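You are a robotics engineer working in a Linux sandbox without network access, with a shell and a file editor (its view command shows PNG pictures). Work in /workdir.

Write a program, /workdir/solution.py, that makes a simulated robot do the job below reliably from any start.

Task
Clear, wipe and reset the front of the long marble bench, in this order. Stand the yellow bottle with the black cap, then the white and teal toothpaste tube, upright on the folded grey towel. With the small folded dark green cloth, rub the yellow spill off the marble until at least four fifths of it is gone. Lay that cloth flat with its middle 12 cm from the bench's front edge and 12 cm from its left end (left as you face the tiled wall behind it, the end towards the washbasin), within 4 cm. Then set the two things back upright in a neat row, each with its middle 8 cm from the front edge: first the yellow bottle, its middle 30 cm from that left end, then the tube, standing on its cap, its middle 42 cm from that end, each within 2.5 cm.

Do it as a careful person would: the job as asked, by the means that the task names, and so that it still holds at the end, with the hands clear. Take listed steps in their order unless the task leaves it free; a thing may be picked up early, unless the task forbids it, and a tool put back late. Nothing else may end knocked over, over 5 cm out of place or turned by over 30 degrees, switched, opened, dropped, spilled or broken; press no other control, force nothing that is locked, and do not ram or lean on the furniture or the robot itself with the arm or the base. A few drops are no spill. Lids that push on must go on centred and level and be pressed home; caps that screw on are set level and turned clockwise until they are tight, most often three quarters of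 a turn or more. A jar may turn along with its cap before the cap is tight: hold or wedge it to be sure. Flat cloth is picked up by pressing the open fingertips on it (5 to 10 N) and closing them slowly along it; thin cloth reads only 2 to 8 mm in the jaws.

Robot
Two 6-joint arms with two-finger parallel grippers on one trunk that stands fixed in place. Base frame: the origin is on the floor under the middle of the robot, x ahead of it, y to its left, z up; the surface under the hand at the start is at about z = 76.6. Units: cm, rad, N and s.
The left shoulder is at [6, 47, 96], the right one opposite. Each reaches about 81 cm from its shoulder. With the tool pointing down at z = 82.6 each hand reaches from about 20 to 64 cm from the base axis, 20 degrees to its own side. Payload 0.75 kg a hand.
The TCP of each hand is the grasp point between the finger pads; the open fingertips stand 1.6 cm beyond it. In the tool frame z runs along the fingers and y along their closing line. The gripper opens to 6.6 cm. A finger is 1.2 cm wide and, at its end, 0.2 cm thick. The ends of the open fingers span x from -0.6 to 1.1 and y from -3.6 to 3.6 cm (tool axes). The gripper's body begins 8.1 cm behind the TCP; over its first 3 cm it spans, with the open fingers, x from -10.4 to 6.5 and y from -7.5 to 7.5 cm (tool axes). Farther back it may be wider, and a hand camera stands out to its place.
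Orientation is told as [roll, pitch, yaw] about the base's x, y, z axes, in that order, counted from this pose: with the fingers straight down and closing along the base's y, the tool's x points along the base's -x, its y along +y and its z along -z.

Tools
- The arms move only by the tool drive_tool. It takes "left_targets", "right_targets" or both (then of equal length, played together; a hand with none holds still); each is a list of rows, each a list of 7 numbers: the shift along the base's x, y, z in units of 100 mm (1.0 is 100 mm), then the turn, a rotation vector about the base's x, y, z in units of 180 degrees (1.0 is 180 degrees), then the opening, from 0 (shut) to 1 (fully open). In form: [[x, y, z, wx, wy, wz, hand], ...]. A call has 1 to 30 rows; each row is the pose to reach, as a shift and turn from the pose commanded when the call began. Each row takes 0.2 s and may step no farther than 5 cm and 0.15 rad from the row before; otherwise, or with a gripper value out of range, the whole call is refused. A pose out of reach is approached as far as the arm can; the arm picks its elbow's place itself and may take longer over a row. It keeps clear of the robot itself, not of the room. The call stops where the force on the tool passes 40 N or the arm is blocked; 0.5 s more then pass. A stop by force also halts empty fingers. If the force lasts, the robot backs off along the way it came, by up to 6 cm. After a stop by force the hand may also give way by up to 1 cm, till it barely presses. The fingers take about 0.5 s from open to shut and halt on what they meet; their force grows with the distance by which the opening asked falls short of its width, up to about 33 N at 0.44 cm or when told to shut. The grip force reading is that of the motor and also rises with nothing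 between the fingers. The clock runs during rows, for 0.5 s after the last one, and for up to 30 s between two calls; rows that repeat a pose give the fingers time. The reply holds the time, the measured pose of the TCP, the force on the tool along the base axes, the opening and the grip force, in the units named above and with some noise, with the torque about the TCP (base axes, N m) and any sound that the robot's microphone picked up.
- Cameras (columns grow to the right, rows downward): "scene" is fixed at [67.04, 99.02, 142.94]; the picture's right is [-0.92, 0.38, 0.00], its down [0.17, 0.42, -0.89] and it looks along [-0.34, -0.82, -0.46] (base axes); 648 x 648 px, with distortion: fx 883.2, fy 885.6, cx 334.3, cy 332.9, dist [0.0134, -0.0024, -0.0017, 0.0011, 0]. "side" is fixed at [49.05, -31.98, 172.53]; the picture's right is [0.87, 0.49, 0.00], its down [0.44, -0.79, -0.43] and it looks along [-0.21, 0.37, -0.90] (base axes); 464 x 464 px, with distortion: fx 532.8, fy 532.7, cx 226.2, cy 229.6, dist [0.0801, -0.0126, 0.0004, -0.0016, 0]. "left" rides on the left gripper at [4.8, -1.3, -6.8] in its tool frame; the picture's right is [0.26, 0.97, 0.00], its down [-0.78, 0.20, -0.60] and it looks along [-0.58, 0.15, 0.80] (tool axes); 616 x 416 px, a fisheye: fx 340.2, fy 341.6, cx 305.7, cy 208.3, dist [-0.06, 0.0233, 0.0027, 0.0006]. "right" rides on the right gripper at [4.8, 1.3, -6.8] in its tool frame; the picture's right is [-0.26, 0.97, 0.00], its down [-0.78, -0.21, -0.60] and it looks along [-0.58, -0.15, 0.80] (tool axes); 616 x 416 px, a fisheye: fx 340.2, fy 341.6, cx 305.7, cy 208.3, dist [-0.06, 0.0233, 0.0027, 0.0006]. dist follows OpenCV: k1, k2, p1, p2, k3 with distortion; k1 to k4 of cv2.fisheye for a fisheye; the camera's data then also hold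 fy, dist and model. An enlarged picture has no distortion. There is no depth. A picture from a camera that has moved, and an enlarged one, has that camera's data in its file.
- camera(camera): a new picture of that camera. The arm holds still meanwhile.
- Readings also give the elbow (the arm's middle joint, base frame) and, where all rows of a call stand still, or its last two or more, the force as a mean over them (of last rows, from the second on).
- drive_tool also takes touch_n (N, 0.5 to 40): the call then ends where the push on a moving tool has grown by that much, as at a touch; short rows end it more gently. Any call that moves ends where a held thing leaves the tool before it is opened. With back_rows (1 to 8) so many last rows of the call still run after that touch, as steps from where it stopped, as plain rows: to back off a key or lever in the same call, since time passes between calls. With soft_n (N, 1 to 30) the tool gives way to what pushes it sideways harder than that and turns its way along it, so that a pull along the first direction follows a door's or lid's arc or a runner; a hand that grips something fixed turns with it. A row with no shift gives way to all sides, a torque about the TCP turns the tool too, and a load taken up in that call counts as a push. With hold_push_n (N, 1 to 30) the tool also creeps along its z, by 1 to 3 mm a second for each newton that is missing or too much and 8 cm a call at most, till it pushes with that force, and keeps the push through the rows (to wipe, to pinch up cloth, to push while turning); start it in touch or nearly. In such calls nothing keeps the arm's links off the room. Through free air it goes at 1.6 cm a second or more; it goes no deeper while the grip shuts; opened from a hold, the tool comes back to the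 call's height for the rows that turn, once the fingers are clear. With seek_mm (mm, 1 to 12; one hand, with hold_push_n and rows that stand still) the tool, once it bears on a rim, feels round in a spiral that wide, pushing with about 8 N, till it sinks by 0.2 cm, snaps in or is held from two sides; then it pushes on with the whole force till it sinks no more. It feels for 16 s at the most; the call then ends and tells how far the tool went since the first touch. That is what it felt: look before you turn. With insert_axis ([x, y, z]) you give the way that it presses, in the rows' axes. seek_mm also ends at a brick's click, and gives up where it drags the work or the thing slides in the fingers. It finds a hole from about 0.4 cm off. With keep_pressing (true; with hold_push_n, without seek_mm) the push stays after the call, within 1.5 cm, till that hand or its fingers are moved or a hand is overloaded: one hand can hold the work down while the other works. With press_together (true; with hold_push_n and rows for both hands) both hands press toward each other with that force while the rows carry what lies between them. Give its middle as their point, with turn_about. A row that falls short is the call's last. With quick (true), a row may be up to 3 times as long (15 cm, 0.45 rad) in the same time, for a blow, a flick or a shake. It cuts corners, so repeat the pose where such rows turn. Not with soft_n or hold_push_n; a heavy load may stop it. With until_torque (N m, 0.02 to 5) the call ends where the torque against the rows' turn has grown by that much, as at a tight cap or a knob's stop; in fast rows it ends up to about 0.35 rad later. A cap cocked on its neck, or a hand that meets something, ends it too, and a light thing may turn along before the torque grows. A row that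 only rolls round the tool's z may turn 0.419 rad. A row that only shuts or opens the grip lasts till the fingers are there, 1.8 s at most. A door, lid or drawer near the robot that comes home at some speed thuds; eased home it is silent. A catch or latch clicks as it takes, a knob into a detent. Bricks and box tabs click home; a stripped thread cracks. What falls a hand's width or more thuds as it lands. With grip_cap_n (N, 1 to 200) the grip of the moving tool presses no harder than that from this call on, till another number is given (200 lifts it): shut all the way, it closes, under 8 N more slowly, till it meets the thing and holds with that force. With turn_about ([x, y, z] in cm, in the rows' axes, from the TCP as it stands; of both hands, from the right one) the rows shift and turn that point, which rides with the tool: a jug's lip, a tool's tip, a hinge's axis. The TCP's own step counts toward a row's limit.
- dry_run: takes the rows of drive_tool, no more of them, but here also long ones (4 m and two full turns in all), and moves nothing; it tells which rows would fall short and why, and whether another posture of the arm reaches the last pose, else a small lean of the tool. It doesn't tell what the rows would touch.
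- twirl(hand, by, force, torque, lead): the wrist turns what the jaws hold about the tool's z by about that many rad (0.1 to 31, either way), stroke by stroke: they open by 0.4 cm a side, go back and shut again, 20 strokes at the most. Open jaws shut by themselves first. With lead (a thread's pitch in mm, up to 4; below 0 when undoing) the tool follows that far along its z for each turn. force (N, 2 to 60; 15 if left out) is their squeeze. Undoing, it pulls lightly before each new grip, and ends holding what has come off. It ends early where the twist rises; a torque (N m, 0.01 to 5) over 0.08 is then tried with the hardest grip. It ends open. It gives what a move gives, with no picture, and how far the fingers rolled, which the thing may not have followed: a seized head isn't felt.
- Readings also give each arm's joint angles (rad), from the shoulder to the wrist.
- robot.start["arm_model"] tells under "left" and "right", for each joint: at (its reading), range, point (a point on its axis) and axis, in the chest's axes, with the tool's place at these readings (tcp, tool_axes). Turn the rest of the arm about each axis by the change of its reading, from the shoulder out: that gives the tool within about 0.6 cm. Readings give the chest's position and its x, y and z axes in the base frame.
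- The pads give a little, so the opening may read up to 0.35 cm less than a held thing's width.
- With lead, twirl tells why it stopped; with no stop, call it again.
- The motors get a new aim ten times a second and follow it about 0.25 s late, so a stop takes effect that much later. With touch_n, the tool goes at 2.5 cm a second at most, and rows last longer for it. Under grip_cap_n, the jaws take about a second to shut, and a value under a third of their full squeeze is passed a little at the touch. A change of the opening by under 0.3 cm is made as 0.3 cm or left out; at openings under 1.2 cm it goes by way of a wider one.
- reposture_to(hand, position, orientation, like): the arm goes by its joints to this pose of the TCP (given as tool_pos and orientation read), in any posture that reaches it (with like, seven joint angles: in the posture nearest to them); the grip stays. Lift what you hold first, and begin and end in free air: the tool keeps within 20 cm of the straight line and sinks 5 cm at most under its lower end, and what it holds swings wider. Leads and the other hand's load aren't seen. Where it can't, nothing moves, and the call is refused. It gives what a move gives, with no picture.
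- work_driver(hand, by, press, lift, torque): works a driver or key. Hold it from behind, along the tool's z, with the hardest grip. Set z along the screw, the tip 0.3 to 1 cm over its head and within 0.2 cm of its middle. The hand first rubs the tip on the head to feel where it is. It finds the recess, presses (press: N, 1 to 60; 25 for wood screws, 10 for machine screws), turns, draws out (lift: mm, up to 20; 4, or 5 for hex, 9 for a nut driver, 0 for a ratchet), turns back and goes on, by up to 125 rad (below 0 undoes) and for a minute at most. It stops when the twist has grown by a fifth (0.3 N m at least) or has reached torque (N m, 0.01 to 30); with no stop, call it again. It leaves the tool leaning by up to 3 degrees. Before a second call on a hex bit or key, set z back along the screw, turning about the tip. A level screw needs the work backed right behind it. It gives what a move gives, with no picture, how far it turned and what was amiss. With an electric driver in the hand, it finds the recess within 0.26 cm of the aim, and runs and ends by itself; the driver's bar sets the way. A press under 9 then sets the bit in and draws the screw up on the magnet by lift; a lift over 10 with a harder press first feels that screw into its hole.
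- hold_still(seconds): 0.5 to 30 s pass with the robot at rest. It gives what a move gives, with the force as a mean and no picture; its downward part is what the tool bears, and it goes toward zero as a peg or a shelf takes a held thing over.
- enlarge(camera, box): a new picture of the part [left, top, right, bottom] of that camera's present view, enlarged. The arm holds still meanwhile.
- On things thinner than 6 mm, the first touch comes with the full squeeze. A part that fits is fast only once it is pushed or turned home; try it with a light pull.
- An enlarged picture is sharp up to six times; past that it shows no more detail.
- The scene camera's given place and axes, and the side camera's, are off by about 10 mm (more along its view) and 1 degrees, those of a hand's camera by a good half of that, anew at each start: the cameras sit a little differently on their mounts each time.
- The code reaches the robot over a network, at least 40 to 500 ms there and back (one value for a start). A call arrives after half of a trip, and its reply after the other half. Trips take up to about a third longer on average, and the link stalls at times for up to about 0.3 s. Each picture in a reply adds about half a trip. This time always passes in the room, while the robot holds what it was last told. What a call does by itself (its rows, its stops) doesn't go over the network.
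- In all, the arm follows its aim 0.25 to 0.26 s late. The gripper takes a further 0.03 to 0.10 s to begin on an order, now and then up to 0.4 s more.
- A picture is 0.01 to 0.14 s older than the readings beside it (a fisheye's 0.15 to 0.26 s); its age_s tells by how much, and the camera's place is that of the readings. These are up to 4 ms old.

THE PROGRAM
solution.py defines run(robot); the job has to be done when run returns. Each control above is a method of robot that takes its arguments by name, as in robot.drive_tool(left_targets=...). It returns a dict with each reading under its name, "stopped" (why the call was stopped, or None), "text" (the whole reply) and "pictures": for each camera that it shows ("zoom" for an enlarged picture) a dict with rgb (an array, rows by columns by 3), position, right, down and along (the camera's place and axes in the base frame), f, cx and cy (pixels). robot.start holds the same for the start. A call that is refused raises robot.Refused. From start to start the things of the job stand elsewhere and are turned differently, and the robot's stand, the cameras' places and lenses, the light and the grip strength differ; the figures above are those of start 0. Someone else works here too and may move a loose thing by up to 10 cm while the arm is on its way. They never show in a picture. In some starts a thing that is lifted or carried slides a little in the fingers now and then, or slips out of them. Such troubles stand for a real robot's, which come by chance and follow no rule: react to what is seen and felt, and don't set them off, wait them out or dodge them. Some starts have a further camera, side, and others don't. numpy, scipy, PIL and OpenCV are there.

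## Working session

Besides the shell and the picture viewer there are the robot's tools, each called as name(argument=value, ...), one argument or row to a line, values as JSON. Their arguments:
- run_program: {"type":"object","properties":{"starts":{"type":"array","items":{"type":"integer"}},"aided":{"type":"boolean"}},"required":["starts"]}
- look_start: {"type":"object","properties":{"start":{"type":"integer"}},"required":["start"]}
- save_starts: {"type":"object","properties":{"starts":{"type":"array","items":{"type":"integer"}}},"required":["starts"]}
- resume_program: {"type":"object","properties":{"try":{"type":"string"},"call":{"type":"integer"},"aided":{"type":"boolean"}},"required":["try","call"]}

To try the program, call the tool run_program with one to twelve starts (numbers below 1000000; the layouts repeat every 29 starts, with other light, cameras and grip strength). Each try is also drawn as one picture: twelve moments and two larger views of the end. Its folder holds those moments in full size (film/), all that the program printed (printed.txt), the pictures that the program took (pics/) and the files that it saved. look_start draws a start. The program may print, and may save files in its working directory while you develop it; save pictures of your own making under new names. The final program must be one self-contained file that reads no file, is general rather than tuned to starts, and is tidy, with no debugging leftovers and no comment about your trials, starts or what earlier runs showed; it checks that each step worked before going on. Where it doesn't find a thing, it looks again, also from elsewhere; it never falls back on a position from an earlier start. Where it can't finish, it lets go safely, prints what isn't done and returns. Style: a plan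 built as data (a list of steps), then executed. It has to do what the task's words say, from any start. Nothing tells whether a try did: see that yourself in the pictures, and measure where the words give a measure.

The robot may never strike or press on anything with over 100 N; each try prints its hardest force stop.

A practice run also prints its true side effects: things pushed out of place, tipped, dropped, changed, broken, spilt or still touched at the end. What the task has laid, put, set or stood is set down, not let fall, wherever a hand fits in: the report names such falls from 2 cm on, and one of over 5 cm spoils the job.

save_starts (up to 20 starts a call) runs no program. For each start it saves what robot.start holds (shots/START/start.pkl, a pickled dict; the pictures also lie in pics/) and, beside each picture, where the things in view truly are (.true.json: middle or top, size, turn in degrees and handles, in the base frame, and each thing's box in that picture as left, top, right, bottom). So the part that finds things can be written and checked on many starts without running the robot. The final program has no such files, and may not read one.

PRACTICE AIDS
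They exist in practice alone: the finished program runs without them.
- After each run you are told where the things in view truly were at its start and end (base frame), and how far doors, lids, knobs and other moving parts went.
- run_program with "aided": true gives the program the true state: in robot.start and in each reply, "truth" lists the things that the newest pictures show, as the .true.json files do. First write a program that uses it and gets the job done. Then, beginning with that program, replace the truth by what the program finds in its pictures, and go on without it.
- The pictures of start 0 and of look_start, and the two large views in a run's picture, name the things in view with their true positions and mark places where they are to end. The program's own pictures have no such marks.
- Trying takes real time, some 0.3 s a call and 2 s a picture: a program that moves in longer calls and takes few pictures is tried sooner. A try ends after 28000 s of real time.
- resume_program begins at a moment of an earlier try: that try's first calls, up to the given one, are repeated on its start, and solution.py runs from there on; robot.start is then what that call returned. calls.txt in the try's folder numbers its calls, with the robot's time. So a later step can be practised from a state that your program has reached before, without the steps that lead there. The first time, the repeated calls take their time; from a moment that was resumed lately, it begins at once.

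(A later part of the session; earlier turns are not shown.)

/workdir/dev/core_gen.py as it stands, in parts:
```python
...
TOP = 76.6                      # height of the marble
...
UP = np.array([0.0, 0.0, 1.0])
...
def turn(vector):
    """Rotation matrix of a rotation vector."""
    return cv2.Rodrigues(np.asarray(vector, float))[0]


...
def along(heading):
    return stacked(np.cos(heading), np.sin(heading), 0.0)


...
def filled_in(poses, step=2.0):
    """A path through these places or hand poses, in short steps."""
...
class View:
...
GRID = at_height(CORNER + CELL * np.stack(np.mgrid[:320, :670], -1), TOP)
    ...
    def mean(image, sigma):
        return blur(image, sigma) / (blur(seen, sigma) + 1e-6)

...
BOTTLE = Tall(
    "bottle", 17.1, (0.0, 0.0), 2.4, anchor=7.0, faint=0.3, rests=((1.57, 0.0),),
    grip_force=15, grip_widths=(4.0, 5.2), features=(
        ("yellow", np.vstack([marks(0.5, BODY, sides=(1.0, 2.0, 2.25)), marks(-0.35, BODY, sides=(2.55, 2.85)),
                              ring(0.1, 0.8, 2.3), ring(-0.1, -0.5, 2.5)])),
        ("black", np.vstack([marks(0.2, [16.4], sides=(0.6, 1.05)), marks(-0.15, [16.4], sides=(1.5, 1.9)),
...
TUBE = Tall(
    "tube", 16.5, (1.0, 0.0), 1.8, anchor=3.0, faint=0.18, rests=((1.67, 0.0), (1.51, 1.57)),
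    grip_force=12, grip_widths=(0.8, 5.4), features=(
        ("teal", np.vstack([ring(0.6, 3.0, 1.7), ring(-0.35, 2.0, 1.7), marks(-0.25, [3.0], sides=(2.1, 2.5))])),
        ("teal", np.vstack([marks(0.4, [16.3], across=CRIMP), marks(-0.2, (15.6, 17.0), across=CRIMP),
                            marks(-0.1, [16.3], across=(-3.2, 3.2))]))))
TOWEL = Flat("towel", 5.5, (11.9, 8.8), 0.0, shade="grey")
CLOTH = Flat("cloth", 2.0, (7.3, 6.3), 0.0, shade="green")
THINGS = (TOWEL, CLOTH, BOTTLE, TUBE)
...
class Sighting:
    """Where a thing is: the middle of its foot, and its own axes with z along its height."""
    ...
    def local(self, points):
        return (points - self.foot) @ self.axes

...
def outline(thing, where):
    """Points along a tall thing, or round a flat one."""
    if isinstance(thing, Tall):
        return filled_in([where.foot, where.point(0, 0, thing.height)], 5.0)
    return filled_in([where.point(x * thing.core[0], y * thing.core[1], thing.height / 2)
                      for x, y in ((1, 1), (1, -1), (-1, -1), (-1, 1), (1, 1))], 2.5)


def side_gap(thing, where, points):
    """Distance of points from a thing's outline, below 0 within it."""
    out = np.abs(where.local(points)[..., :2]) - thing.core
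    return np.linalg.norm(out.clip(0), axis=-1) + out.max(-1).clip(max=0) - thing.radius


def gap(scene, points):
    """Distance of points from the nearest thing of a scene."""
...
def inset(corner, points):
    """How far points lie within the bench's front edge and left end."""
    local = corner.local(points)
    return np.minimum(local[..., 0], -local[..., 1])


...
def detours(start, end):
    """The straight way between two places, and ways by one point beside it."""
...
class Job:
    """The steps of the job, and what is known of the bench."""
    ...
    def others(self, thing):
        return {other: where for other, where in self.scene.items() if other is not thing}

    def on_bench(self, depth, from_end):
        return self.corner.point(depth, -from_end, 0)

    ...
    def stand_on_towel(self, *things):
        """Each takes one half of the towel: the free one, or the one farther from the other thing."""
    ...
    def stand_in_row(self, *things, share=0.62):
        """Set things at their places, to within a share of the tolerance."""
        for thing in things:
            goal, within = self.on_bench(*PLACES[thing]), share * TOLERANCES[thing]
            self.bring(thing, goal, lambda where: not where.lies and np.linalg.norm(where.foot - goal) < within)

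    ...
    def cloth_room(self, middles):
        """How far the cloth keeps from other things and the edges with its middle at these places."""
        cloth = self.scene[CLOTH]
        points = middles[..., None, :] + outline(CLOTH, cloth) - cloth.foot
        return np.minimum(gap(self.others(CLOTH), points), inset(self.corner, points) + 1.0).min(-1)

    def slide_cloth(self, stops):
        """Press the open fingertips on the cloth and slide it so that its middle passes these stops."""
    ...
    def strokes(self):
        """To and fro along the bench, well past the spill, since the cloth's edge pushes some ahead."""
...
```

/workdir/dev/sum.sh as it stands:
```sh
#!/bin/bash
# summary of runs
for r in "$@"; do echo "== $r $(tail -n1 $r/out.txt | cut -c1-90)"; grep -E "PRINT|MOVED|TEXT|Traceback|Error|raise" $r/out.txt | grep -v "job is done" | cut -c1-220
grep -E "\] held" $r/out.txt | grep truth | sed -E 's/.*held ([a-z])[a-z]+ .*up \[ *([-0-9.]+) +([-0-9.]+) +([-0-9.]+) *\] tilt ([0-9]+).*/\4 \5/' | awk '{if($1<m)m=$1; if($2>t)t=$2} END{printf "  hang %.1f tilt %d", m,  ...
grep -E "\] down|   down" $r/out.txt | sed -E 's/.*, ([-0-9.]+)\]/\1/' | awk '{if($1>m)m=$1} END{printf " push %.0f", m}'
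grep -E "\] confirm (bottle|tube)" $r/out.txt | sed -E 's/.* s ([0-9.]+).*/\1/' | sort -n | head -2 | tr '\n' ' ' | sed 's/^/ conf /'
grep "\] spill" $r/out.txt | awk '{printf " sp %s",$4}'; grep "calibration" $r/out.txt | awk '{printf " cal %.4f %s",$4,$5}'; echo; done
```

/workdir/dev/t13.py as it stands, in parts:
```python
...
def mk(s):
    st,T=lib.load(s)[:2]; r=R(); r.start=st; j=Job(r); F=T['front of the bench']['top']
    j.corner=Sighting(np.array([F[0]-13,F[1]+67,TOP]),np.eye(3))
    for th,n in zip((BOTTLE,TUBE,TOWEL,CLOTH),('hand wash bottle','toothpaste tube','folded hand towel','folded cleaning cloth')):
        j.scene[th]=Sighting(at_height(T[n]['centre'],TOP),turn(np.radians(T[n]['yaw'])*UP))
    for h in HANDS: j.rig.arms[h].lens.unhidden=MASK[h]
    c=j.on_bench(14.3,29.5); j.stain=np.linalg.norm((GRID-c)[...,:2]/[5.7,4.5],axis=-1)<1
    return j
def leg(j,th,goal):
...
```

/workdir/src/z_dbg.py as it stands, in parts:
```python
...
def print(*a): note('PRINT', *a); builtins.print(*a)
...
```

run_program(
  starts=[15,17,20,21,18,19,22,26],
  aided=true,
)

```text
start 15: the program ran to its end; ended at 573 s after 250 calls; force stops 0; side effects: none; picture: runs/017_start15/film.png
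truly, at the start (base frame, cm): hand wash bottle middle [36.2, 22.9, 85.0], turned -111.0 degrees; folded hand towel middle [34.4, -28.0, 79.3], turned 61.0 degrees; toothpaste tube middle [36.0, 3.7, 84.8], turned 27.0 degrees; folded cleaning cloth middle [51.0, 4.0, 77.6], turned 0.0 degrees; front of the bench top [36.0, -25.0, 76.6], turned 0.0 degrees; bottle cap middle [36.2, 22.9, 93.0], turned -111.0 degrees; bar of soap middle [58.0, 33.0, 79.0], turned -90.0 degrees; soap dish middle [58.0, 33.0, 77.8], turned -90.0 degrees; lid middle [60.0, -19.0, 81.4], turned -90.0 degrees; face cream jar middle [60.0, -19.0, 79.1], turned -90.0 degrees
truly, at the end (base frame, cm): hand wash bottle middle [31.0, 11.8, 85.0], turned -70.0 degrees; folded hand towel middle [34.4, -28.0, 79.3], turned 61.0 degrees; toothpaste tube middle [31.3, 0.3, 84.8], turned 59.0 degrees; folded cleaning cloth middle [36.8, 28.7, 77.6], turned 27.0 degrees; front of the bench top [36.0, -25.0, 76.6], turned 0.0 degrees; bottle cap middle [31.0, 11.8, 93.0], turned -70.0 degrees; bar of soap middle [58.0, 33.0, 79.0], turned -90.0 degrees
truly, parts that move: top centre drawer slides from 0 (shut) to 420 (open) mm: 0 at the start, 0 to 0 on the way, 0 at the end; top left drawer slides from 0 (shut) to 420 (open) mm: 0 at the start, 0 to 0 on the way, 0 at the end; soap pump slides from 0 (shut) to 13 (open) mm: -0 at the start, -0 to -0 on the way, -0 at the end; spray bottle trigger turns from 0 (shut) to 20 (open) degrees: -0 at the start, -0 to -0 on the way, -0 at the end
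The job is done.

start 17: the program ran to its end; ended at 570 s after 276 calls; force stops 0; side effects: none; picture: runs/017_start17/film.png
truly, at the start (base frame, cm): hand wash bottle middle [41.4, 23.2, 85.0], turned -77.0 degrees; folded hand towel middle [41.6, -21.5, 79.3], turned 87.0 degrees; toothpaste tube middle [42.1, 2.0, 84.8], turned 38.0 degrees; folded cleaning cloth middle [56.0, 4.0, 77.6], turned 0.0 degrees; front of the bench top [41.0, -25.0, 76.6], turned 0.0 degrees; bottle cap middle [41.4, 23.2, 93.0], turned -77.0 degrees
truly, at the end (base frame, cm): hand wash bottle middle [36.3, 12.3, 85.0], turned -46.0 degrees; folded hand towel middle [41.6, -21.5, 79.3], turned 87.0 degrees; toothpaste tube middle [36.2, 0.7, 84.8], turned 56.0 degrees; folded cleaning cloth middle [41.6, 29.7, 77.6], turned 54.0 degrees; bottle cap middle [36.3, 12.3, 93.0], turned -46.0 degrees
truly, parts that move: top centre drawer slides from 0 (shut) to 420 (open) mm: 0 at the start, 0 to 0 on the way, 0 at the end; top left drawer slides from 0 (shut) to 420 (open) mm: 0 at the start, 0 to 0 on the way, 0 at the end; spray bottle trigger turns from 0 (shut) to 20 (open) degrees: -0 at the start, -0 to -0 on the way, -0 at the end; middle left drawer slides from 0 (shut) to 420 (open) mm: 0 at the start, 0 to 0 on the way, 0 at the end
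Trying to set the tube back: the load slipped out of the right hand.
The job is done.

start 20: the program ran to its end; ended at 481 s after 266 calls; force stops 0; side effects: none; picture: runs/017_start20/film.png
truly, at the start (base frame, cm): hand wash bottle middle [38.7, 22.7, 85.0], turned -84.0 degrees; folded hand towel middle [38.8, -16.8, 79.3], turned 14.0 degrees; toothpaste tube middle [38.8, 3.6, 84.8], turned 88.0 degrees; folded cleaning cloth middle [51.0, 4.0, 77.6], turned 0.0 degrees; front of the bench top [36.0, -25.0, 76.6], turned 0.0 degrees; bottle cap middle [38.7, 22.7, 93.0], turned -84.0 degrees; lid middle [60.0, -19.0, 81.4], turned -90.0 degrees
truly, at the end (base frame, cm): hand wash bottle middle [30.8, 11.8, 85.0], turned -74.0 degrees; folded hand towel middle [38.8, -16.8, 79.3], turned 14.0 degrees; toothpaste tube middle [30.8, -0.1, 84.8], turned 65.0 degrees; folded cleaning cloth middle [35.2, 29.5, 77.6], turned 27.0 degrees; front of the bench top [36.0, -25.0, 76.6], turned 0.0 degrees; bottle cap middle [30.8, 11.8, 93.0], turned -74.0 degrees; bar of soap middle [58.0, 33.0, 79.0], turned -90.0 degrees
truly, parts that move: top centre drawer slides from 0 (shut) to 420 (open) mm: 0 at the start, 0 to 0 on the way, 0 at the end; top left drawer slides from 0 (shut) to 420 (open) mm: 0 at the start, 0 to 0 on the way, 0 at the end; soap pump slides from 0 (shut) to 13 (open) mm: -0 at the start, -0 to -0 on the way, -0 at the end; spray bottle trigger turns from 0 (shut) to 20 (open) degrees: -0 at the start, -0 to -0 on the way, -0 at the end
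The job is done.

start 21: the program ran to its end; ended at 545 s after 300 calls; force stops 0; side effects: none; picture: runs/017_start21/film.png
truly, at the start (base frame, cm): hand wash bottle middle [39.7, 18.9, 85.0], turned -21.0 degrees; folded hand towel middle [34.6, -32.6, 79.3], turned -118.0 degrees; toothpaste tube middle [38.1, -1.9, 84.8], turned -18.0 degrees; folded cleaning cloth middle [51.1, 5.0, 77.6], turned 98.0 degrees; front of the bench top [36.0, -30.0, 76.6], turned 0.0 degrees; bottle cap middle [39.7, 18.9, 93.0], turned -21.0 degrees; bar of soap middle [58.0, 28.0, 79.0], turned -90.0 degrees; soap dish middle [58.0, 28.0, 77.8], turned -90.0 degrees; top left drawer middle [45.1, 13.4, 62.8], slid to 0.0 (shut 0.0, open 42.0); lid of the wax tin middle [64.0, 0.0, 77.0], turned 0.0 degrees; rinsing beaker middle [70.0, 12.0, 81.0], turned 0.0 degrees; open tin of marble wax middle [67.5, 22.5, 78.1], turned -90.0 degrees; lid middle [60.0, -24.0, 81.4], turned -90.0 degrees
truly, at the end (base frame, cm): hand wash bottle middle [31.2, 7.1, 85.0], turned -69.0 degrees; folded hand towel middle [34.6, -32.6, 79.3], turned -118.0 degrees; toothpaste tube middle [31.4, -4.7, 84.8], turned 59.0 degrees; folded cleaning cloth middle [35.2, 24.5, 77.6], turned 129.0 degrees; bottle cap middle [31.2, 7.1, 93.0], turned -69.0 degrees
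truly, parts that move: top left drawer slides from 0 (shut) to 420 (open) mm: 0 at the start, 0 to 0 on the way, 0 at the end; top centre drawer slides from 0 (shut) to 420 (open) mm: 0 at the start, 0 to 0 on the way, 0 at the end; soap pump slides from 0 (shut) to 13 (open) mm: -0 at the start, -0 to -0 on the way, -0 at the end; spray bottle trigger turns from 0 (shut) to 20 (open) degrees: -0 at the start, -0 to -0 on the way, -0 at the end
The tube has slid in the fingers; it is set down for a new grip.
The job is done.

start 18: the program ran to its end; ended at 545 s after 269 calls; force stops 0; side effects: none; picture: runs/017_start18/film.png
truly, at the start (base frame, cm): hand wash bottle middle [43.0, 22.0, 85.0], turned 0.0 degrees; folded hand towel middle [41.9, -19.8, 79.3], turned -115.0 degrees; toothpaste tube middle [43.0, 4.0, 84.8], turned 0.0 degrees; folded cleaning cloth middle [56.0, 4.0, 77.6], turned 0.0 degrees; front of the bench top [41.0, -25.0, 76.6], turned 0.0 degrees; bottle cap middle [43.0, 22.0, 93.0], turned 0.0 degrees; lid middle [65.0, -19.0, 81.4], turned -90.0 degrees; face cream jar middle [65.0, -19.0, 79.1], turned -90.0 degrees
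truly, at the end (base frame, cm): hand wash bottle middle [36.1, 12.1, 85.0], turned 18.0 degrees; folded hand towel middle [41.9, -19.8, 79.3], turned -115.0 degrees; toothpaste tube middle [35.9, 0.0, 84.8], turned 58.0 degrees; folded cleaning cloth middle [40.3, 29.9, 77.6], turned 19.0 degrees; front of the bench top [41.0, -25.0, 76.6], turned 0.0 degrees; bottle cap middle [36.1, 12.1, 93.0], turned 18.0 degrees
truly, parts that move: top centre drawer slides from 0 (shut) to 420 (open) mm: 0 at the start, 0 to 0 on the way, 0 at the end; top left drawer slides from 0 (shut) to 420 (open) mm: 0 at the start, 0 to 0 on the way, 0 at the end; spray bottle trigger turns from 0 (shut) to 20 (open) degrees: -0 at the start, -0 to -0 on the way, -0 at the end; soap pump slides from 0 (shut) to 13 (open) mm: -0 at the start, -0 to -0 on the way, -0 at the end
The job is done.

start 19: the program ran to its end; ended at 566 s after 274 calls; force stops 0; side effects: none; picture: runs/017_start19/film.png
truly, at the start (base frame, cm): hand wash bottle middle [43.0, 17.0, 85.0], turned 0.0 degrees; folded hand towel middle [45.5, -29.3, 79.3], turned -86.0 degrees; toothpaste tube middle [41.5, -1.8, 84.8], turned 116.0 degrees; folded cleaning cloth middle [55.6, 6.2, 77.6], turned 84.0 degrees; front of the bench top [41.0, -30.0, 76.6], turned 0.0 degrees; bottle cap middle [43.0, 17.0, 93.0], turned 0.0 degrees; lid middle [65.0, -24.0, 81.4], turned -90.0 degrees; bar of soap middle [63.0, 28.0, 79.0], turned -90.0 degrees; soap dish middle [63.0, 28.0, 77.8], turned -90.0 degrees; face cream jar middle [65.0, -24.0, 79.1], turned -90.0 degrees
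truly, at the end (base frame, cm): hand wash bottle middle [35.9, 7.1, 85.0], turned -37.0 degrees; folded hand towel middle [45.6, -29.3, 79.3], turned -86.0 degrees; toothpaste tube middle [36.0, -4.7, 84.8], turned 54.0 degrees; folded cleaning cloth middle [40.0, 24.3, 77.6], turned 116.0 degrees; bottle cap middle [35.9, 7.1, 93.0], turned -37.0 degrees
truly, parts that move: top centre drawer slides from 0 (shut) to 420 (open) mm: 0 at the start, 0 to 0 on the way, 0 at the end; top left drawer slides from 0 (shut) to 420 (open) mm: 0 at the start, 0 to 0 on the way, 0 at the end; spray bottle trigger turns from 0 (shut) to 20 (open) degrees: -0 at the start, -0 to -0 on the way, -0 at the end; middle left drawer slides from 0 (shut) to 420 (open) mm: 0 at the start, 0 to 0 on the way, 0 at the end
The job is done.

start 22: the program ran to its end; ended at 526 s after 270 calls; force stops 0; side effects: none; picture: runs/017_start22/film.png
truly, at the start (base frame, cm): hand wash bottle middle [40.2, 18.7, 85.0], turned 88.0 degrees; folded hand towel middle [35.4, -28.8, 79.3], turned 21.0 degrees; toothpaste tube middle [39.3, -2.9, 84.8], turned 47.0 degrees; folded cleaning cloth middle [51.4, -3.0, 77.6], turned 92.0 degrees; bottle cap middle [40.2, 18.7, 93.0], turned 88.0 degrees; bar of soap middle [58.0, 28.0, 79.0], turned -90.0 degrees; soap dish middle [58.0, 28.0, 77.8], turned -90.0 degrees; open tin of marble wax middle [67.5, 22.5, 78.1], turned -90.0 degrees; rinsing beaker middle [70.0, 12.0, 81.0], turned 0.0 degrees; top left drawer middle [45.1, 13.4, 62.8], slid to 0.0 (shut 0.0, open 42.0); basin plug middle [71.0, 32.0, 78.1], turned 0.0 degrees; lid middle [60.0, -24.0, 81.4], turned -90.0 degrees; lid of the wax tin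 middle [64.0, 0.0, 77.0], turned 0.0 degrees
truly, at the end (base frame, cm): hand wash bottle middle [31.2, 7.5, 85.0], turned 44.0 degrees; folded hand towel middle [35.4, -28.8, 79.3], turned 20.0 degrees; toothpaste tube middle [31.2, -4.6, 84.8], turned -122.0 degrees; folded cleaning cloth middle [35.8, 25.5, 77.6], turned 97.0 degrees; bottle cap middle [31.2, 7.5, 93.0], turned 44.0 degrees
truly, parts that move: top left drawer slides from 0 (shut) to 420 (open) mm: 0 at the start, 0 to 0 on the way, 0 at the end; top centre drawer slides from 0 (shut) to 420 (open) mm: 0 at the start, 0 to 0 on the way, 0 at the end; soap pump slides from 0 (shut) to 13 (open) mm: -0 at the start, -0 to -0 on the way, -0 at the end; spray bottle trigger turns from 0 (shut) to 20 (open) degrees: -0 at the start, -0 to -0 on the way, -0 at the end; middle left drawer slides from 0 (shut) to 420 (open) mm: 0 at the start, 0 to 0 on the way, 0 at the end
The job is done.

start 26: the program ran to its end; ended at 499 s after 272 calls; force stops 0; side effects: none; picture: runs/017_start26/film.png
truly, at the start (base frame, cm): hand wash bottle middle [42.9, 23.5, 85.0], turned 152.0 degrees; folded hand towel middle [39.1, -20.9, 79.3], turned 62.0 degrees; toothpaste tube middle [41.4, 3.6, 84.8], turned -103.0 degrees; folded cleaning cloth middle [56.2, 7.6, 77.6], turned -85.0 degrees; front of the bench top [41.0, -25.0, 76.6], turned 0.0 degrees; bottle cap middle [42.9, 23.5, 93.0], turned 152.0 degrees; bar of soap middle [63.0, 33.0, 79.0], turned -90.0 degrees
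truly, at the end (base frame, cm): hand wash bottle middle [36.3, 12.3, 85.0], turned -163.0 degrees; folded hand towel middle [39.1, -20.9, 79.3], turned 62.0 degrees; toothpaste tube middle [36.2, -0.1, 84.8], turned -127.0 degrees; folded cleaning cloth middle [40.2, 29.6, 77.6], turned -36.0 degrees; bottle cap middle [36.3, 12.3, 93.0], turned -163.0 degrees
truly, parts that move: top centre drawer slides from 0 (shut) to 420 (open) mm: 0 at the start, 0 to 0 on the way, 0 at the end; top left drawer slides from 0 (shut) to 420 (open) mm: 0 at the start, 0 to 0 on the way, 0 at the end
The job is done.
```

```bash
cd /workdir && dev/sum.sh runs/017_start* | cut -c1-190
```

```text
== runs/017_start15 [250 572s] real 1049.1452794075012 cpu 87.564738875 MB 348
  hang -3.0 tilt 3 push 17 conf 0.52 0.53  sp 125.6 sp 78.1 sp 0.0 cal 0.0026 3951
== runs/017_start17 [276 569s] real 1072.878149986267 cpu 86.72905188 MB 347
[213 445s]    TEXT ['stopped in row 6 (right hand): the held thing left the tool; the commanded pose is now the measured one']
[213 445s] PRINT Trying to set the tube back: the load slipped out of the right hand.
  hang -3.3 tilt 3 push 16 conf 0.45 0.48  sp 152.2 sp 71.1 sp 0.0 cal 0.0030 3820
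== runs/017_start18 [269 545s] real 1047.9516699314117 cpu 80.759626155 MB 347
  hang -3.8 tilt 3 push 16 conf 0.44 0.44  sp 191.0 sp 78.8 sp 0.7 cal 0.0032 3676
== runs/017_start19 [274 566s] real 1076.6271133422852 cpu 86.595613287 MB 345
  hang -2.6 tilt 3 push 12 conf 0.33 0.45  sp 142.5 sp 69.8 sp 0.0 cal 0.0029 3715
== runs/017_start20 [266 481s] real 969.7269012928009 cpu 89.829356499 MB 348
  hang -3.4 tilt 2 push 15 conf 0.38 0.42  sp 152.0 sp 67.0 sp 0.0 cal 0.0028 3625
== runs/017_start21 [300 545s] real 1091.2103054523468 cpu 88.158896345 MB 350
[119 208s] PRINT The tube has slid in the fingers; it is set down for a new grip.
  hang -5.9 tilt 3 push 13 conf 0.49 0.50  sp 172.4 sp 71.7 sp 0.4 cal 0.0028 4054
== runs/017_start22 [270 526s] real 1036.7283854484558 cpu 82.389733798 MB 345
  hang -3.5 tilt 3 push 14 conf 0.35 0.49  sp 132.6 sp 79.0 sp 1.7 cal 0.0033 3788
== runs/017_start26 [272 498s] real 986.2155294418335 cpu 87.256584286 MB 347
  hang -2.7 tilt 1 push 11 conf 0.52 0.54  sp 186.7 sp 71.8 sp 0.0 cal 0.0033 3884
```

View /workdir/runs/017_start15/film.png

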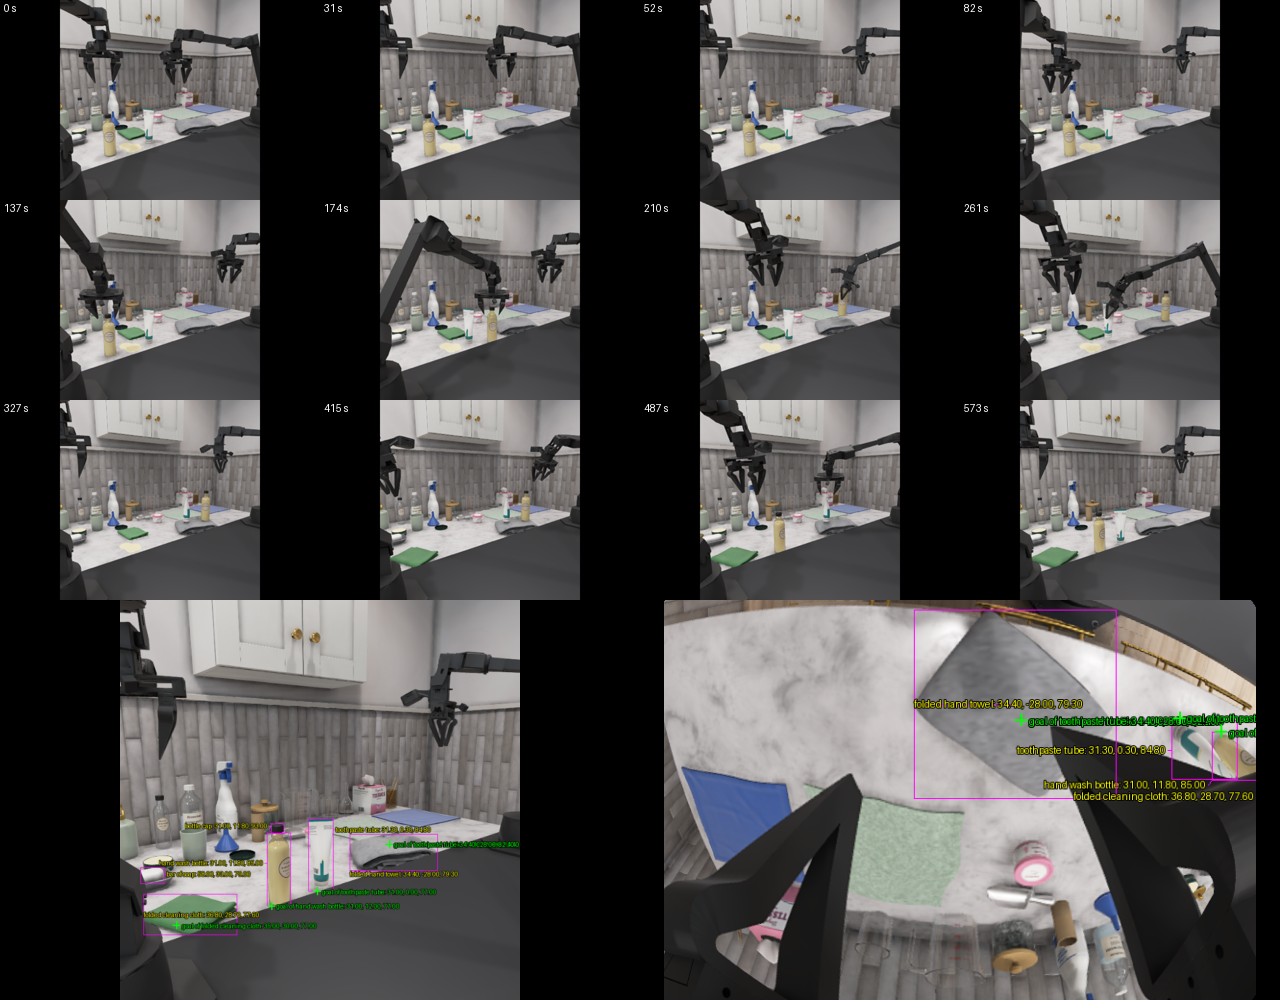

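```bash
cd /workdir && cat dev/t13.py; ls dev
```

```text
# offline planning over all layouts with true places
import sys; sys.path.insert(0,'/workdir/dev')
from off import *
import core_gen as C
C.note=lambda *a: print('   ',*a) if V else None
V=len(sys.argv)>1
class R: pass
MASK={h:a.lens.unhidden for h,a in loadrun('/workdir/runs/004_start1')[1].items()}
def mk(s):
    st,T=lib.load(s)[:2]; r=R(); r.start=st; j=Job(r); F=T['front of the bench']['top']
    j.corner=Sighting(np.array([F[0]-13,F[1]+67,TOP]),np.eye(3))
    for th,n in zip((BOTTLE,TUBE,TOWEL,CLOTH),('hand wash bottle','toothpaste tube','folded hand towel','folded cleaning cloth')):
        j.scene[th]=Sighting(at_height(T[n]['centre'],TOP),turn(np.radians(T[n]['yaw'])*UP))
    for h in HANDS: j.rig.arms[h].lens.unhidden=MASK[h]
    c=j.on_bench(14.3,29.5); j.stain=np.linalg.norm((GRID-c)[...,:2]/[5.7,4.5],axis=-1)<1
    return j
def leg(j,th,goal):
    hand,pick,put,path=j.plan_leg(th,goal); arm=j.rig.arms[hand]
    q=arm.home; bend=elb=9
    for p in filled_in([PARK[hand],stand_off(arm,pick),pick,*path,put,stand_off(arm,put),PARK[hand]],3):
        q,ms=arm.solve(p[:3],tool_axes(p),q); assert ms<0.1,p; bend=min(bend,q[4]); elb=min(elb,q[2])
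    w=plan_look(j.rig.arms[OTHER[hand]],np.array([e[:3]+(z-GRIP)*UP for e in (pick,put) for z in (0,8,17)]),path)
    ask=np.degrees(abs(wrap(pick[3]-j.scene[th].yaw,np.pi)))
    j.scene[th]=Sighting(at_height(put,put[2]-GRIP),turn(put[3]*UP))
    return f"{th.name[0]}{hand[0]} l{np.degrees(pick[4]):.0f} {'' if th.is_round else 'a%.0f'%ask} to{j.corner.local(put[:3])[:2].round(0).astype(int)} z{path[:,2].max()-GRIP-TOP:.0f} g{hand_gap(j.others(th),path).min():.1f} b{bend:.2f} e{elb:.2f}"+(' NOWATCH' if w is None else ' w%.0f'%apart(w,put))
if __name__=='__main__':
  for s in ([int(a) for a in sys.argv[1:]] or range(29)):
    try: j=mk(s)
    except KeyError as e: print(s,'no truth',e); continue
    out=[]; t0=time.time()
    try:
        j.carry=lambda th,goal: out.append(leg(j,th,goal))
        j.stand_on_towel(BOTTLE,TUBE)
        j.scene[CLOTH].foot=j.on_bench(12,12); j.stain[:]=0
        j.stand_in_row(BOTTLE,TUBE)
    except Trouble as e: out.append('TROUBLE '+str(e))
    import resource; print(s,' | '.join(out) if V or 'TROUBLE' in out[-1] else len(out),'%.0fs'%(time.time()-t0),resource.getrusage(0).ru_maxrss//1024,end='\n' if V else ' ; ')
ba.py
core_gen.py
e1.py
ed.py
exp_base.py
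fit.py
kin.py
lag.py
lag2.py
lib.py
m.png
m1.png
m2.png
m3.png
m4.png
mont.py
o1.txt
o3.txt
o4.txt
o5.txt
off.py
ov.py
reg.py
sets.py
showlog.py
sum.sh
summ.py
t1.py
t10.py
t11.py
t12.py
t13.py
t14.py
t15.py
t16.py
t17.py
t18.py
t19.py
t2.py
t20.py
t21.py
t22.py
t23.py
t24.py
t25.py
t26.py
t3.py
t4.py
t5.py
t6.py
t7.py
t8.py
t9.py
```

```bash
cd /workdir && cat > dev/t27.py <<'EOF'
# offline planning of the whole job with one thing displaced by up to 10 cm at some stage
import sys; sys.path.insert(0,'/workdir/dev')
A=sys.argv[1:]; sys.argv=sys.argv[:1]
from t13 import *
rng=np.random.default_rng(int(A[0]))
class Stop(Exception): pass
def displace(j,th):
    w=j.scene[th]
    for _ in range(200):
        d=rng.uniform(5,10)*along(rng.uniform(0,7)); n=Sighting(w.foot+d,w.axes@turn(rng.uniform(-.5,.5)*UP))
        oth=j.others(th)
        if w.foot[2]>TOP+1:
            if side_gap(TOWEL,j.scene[TOWEL],n.foot)>-th.radius: continue
            oth.pop(TOWEL)
        if gap(oth,outline(th,n)).min()<th.radius+0.5: continue
        if isinstance(th,Flat) and any(side_gap(th,n,o.foot)<3 for t,o in oth.items() if isinstance(t,Tall)): continue
        if inset(j.corner,outline(th,n)).min()<th.radius-(3 if isinstance(th,Flat) else 0): continue
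        if j.corner.local(outline(th,n))[:,0].max()>38: continue
        j.scene[th]=n; return j.corner.local(n.foot)[:2].round(0)
def slide(j,stops,out):
    rig=j.rig; cloth=j.scene[CLOTH]; got={}
    def note(*a):
        got['a']=a
        if a[2]>0: raise Stop
    C.note=note
    try: Job.slide_cloth(j,stops)
    except Stop: pass
    finally: C.note=lambda *a: None
    first = max(detours(cloth.foot, stops[0]), key=lambda way: j.cloth_room(way).clip(max=2.0).sum() - 2.1 * len(way))
    room=j.cloth_room(np.vstack([first, filled_in(stops)[1:]]))
    out.append(f"slide {got['a'][1][0]} m{got['a'][2]} room{room[0]:.1f},{room.min():.1f}"+(' TIGHT' if room.min()<min(room[0],0)-0.5 else ''))
    j.scene[CLOTH]=Sighting(stops[-1],cloth.axes)
bad=0
for k in range(int(A[1])):
    s=int(rng.integers(29))
    try: j=mk(s)
    except KeyError: continue
    th=THINGS[k%4]; late=isinstance(th,Tall) and rng.random()<0.35; out=[]; at=None
    try:
        j.carry=lambda th,goal: out.append(leg(j,th,goal))
        if not late: at=displace(j,th)
        j.stand_on_towel(BOTTLE,TUBE)
        stops=j.strokes(); slide(j,stops,out)
        mids=filled_in(stops,1.0); cells=GRID[j.stain][::5]
        cov=np.mean([min(side_gap(CLOTH,Sighting(m,j.scene[CLOTH].axes),c) for m in mids[::3])<-1 for c in cells[::6]])
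        if cov<0.95: out.append('COVER%.2f'%cov)
        slide(j,[j.on_bench(12,12)],out); j.stain[:]=0
        if late: at=displace(j,th)
        j.stand_in_row(BOTTLE,TUBE)
    except (Trouble,AssertionError) as e: out.append('TROUBLE '+str(e))
    t=' | '.join(out)
    if any(w in t for w in ('TROUBLE','TIGHT','COVER')): bad+=1; print(k,s,th.name,'late' if late else '',at,' | '.join(o for o in out if any(w in o for w in ('TROUBLE','TIGHT','COVER'))),len(out),flush=True)
print('bad',bad,'of',A[1])
EOF
(python dev/t27.py 1 80 > /tmp/a.txt 2>&1 & python dev/t27.py 2 80 > /tmp/b.txt 2>&1; wait; cut -c1-170 /tmp/a.txt /tmp/b.txt)
```

```text
4 14 towel  [ 22. -66.] TROUBLE the tube has not come to its place 9
32 5 towel  [ 21. -58.] TROUBLE the tube has not come to its place 9
71 1 tube  [  8. -38.] TROUBLE no hand can bring the bottle to its place 1
bad 3 of 80
bad 0 of 80
```

```bash
cd /workdir && cat > dev/t28.py <<'EOF'
import sys; sys.path.insert(0,'/workdir/dev')
from t13 import *
C.note=lambda *a: None
for s,th,at in ((14,TOWEL,(22,66)),(5,TOWEL,(21,58)),(1,TUBE,(8,38))):
    j=mk(s); j.scene[th].foot=j.on_bench(*at); out=[]
    print(s,j.corner.foot,{t.name:(w.foot[:2].round(0),round(np.degrees(w.yaw))) for t,w in j.scene.items()})
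    j.carry=lambda th,goal: out.append(leg(j,th,goal))
    try: j.stand_on_towel(BOTTLE,TUBE)
    except Trouble as e: out.append(str(e))
    print('\n'.join('   '+o for o in out))
EOF
python dev/t28.py
```

```text
14 [28.  37.  76.6] {'bottle': (array([43., 18.]), -169), 'tube': (array([44., -2.]), -89), 'towel': (array([ 50., -29.]), 0), 'cloth': (array([56., -1.]), 0)}
   bl l25  to[  8 -37] z3 g3.7 b0.51 e1.44 w26
   br l20  to[ 28 -66] z8 g3.5 b0.80 e1.30 w61
   tr l25 a4 to[ 16 -66] z8 g5.6 b0.63 e1.07 w47
5 [23.  42.  76.6] {'bottle': (array([39., 23.]), 146), 'tube': (array([38.,  2.]), 67), 'towel': (array([ 44., -16.]), 16), 'cloth': (array([51.,  4.]), 0)}
   bl l25  to[  7 -38] z3 g3.5 b0.43 e1.77 w26
   br l15  to[ 26 -56] z8 g3.2 b1.00 e1.03 w53
   tr l25 a3 to[ 16 -60] z8 g4.3 b0.65 e1.27 w45
1 [28.  42.  76.6] {'bottle': (array([43., 22.]), 0), 'tube': (array([36.,  4.]), 0), 'towel': (array([ 38., -22.]), -108), 'cloth': (array([56.,  4.]), 0)}
   bl l30  to[ 16 -48] z5 g1.4 b0.47 e0.87 w26
   br l25  to[  8 -70] z8 g6.2 b0.59 e1.39 w40
   tr l25 a30 to[ 12 -59] z8 g4.2 b0.90 e1.16 w46
```

```bash
cd /workdir && sed -i "s/len(out),flush=True)/len(out),{t.name:(j.corner.local(w.foot)[:2].round(1).tolist(),round(np.degrees(w.yaw))) for t,w in j.scene.items()},out,flush=True)/" dev/t27.py && (python dev/t27.py 1 72 > /tmp/a.txt 2>&1 & python dev/t27.py 3 72 > /tmp/b.txt 2>&1; wait; cut -c1-700 /tmp/a.txt /tmp/b.txt)
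```

```text
4 14 towel  [ 22. -66.] TROUBLE the tube has not come to its place 9 {'bottle': ([17.2, -68.1], 22), 'tube': ([14.0, -39.0], -54), 'towel': ([22.3, -66.1], 22), 'cloth': ([28.0, -38.0], 0)} ['bl l25  to[  8 -37] z3 g3.7 b0.51 e1.44 w26', 'br l20  to[ 17 -68] z8 g3.5 b0.73 e1.30 w60', 'tl l30 a7 to[ 14 -39] z5 g10.5 b0.66 e1.04 w27', 'tl l25 a0 to[ 14 -39] z3 g10.8 b0.81 e1.15 w28', 'tl l25 a0 to[ 14 -39] z3 g10.8 b0.81 e1.15 w28', 'tl l25 a0 to[ 14 -39] z3 g10.8 b0.81 e1.15 w28', 'tl l25 a0 to[ 14 -39] z3 g10.8 b0.81 e1.15 w28', 'tl l25 a0 to[ 14 -39] z3 g10.8 b0.81 e1.15 w28', 'TROUBLE the tube has not come to its place']
32 5 towel  [ 21. -58.] TROUBLE the tube has not come to its place 9 {'bottle': ([16.7, -61.5], 39), 'tube': ([15.0, -40.0], -55), 'towel': ([21.2, -58.4], 35), 'cloth': ([28.0, -38.0], 0)} ['bl l25  to[  7 -38] z3 g3.5 b0.43 e1.77 w26', 'br l15  to[ 17 -61] z8 g3.2 b0.89 e1.03 w53', 'tl l25 a6 to[ 15 -40] z3 g9.4 b0.67 e1.15 w28', 'tl l25 a0 to[ 15 -40] z3 g10.4 b0.67 e1.48 w28', 'tl l25 a0 to[ 15 -40] z3 g10.4 b0.67 e1.48 w28', 'tl l25 a0 to[ 15 -40] z3 g10.4 b0.67 e1.48 w28', 'tl l25 a0 to[ 15 -40] z3 g10.4 b0.67 e1.48 w28', 'tl l25 a0 to[ 15 -40] z3 g10.4 b0.67 e1.48 w28', 'TROUBLE the tube has not come to its place']
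71 1 tube  [  8. -38.] TROUBLE no hand can bring the bottle to its place 1 {'bottle': ([15.0, -20.0], 0), 'tube': ([8.0, -38.1], 24), 'towel': ([9.9, -64.5], -108), 'cloth': ([28.0, -38.0], 0)} ['TROUBLE no hand can bring the bottle to its place']
bad 3 of 72
63 1 tube  [ 10. -40.] TROUBLE no hand can bring the bottle to its place 1 {'bottle': ([15.0, -20.0], 0), 'tube': ([9.7, -39.9], -14), 'towel': ([9.9, -64.5], -108), 'cloth': ([28.0, -38.0], 0)} ['TROUBLE no hand can bring the bottle to its place']
bad 1 of 72
```

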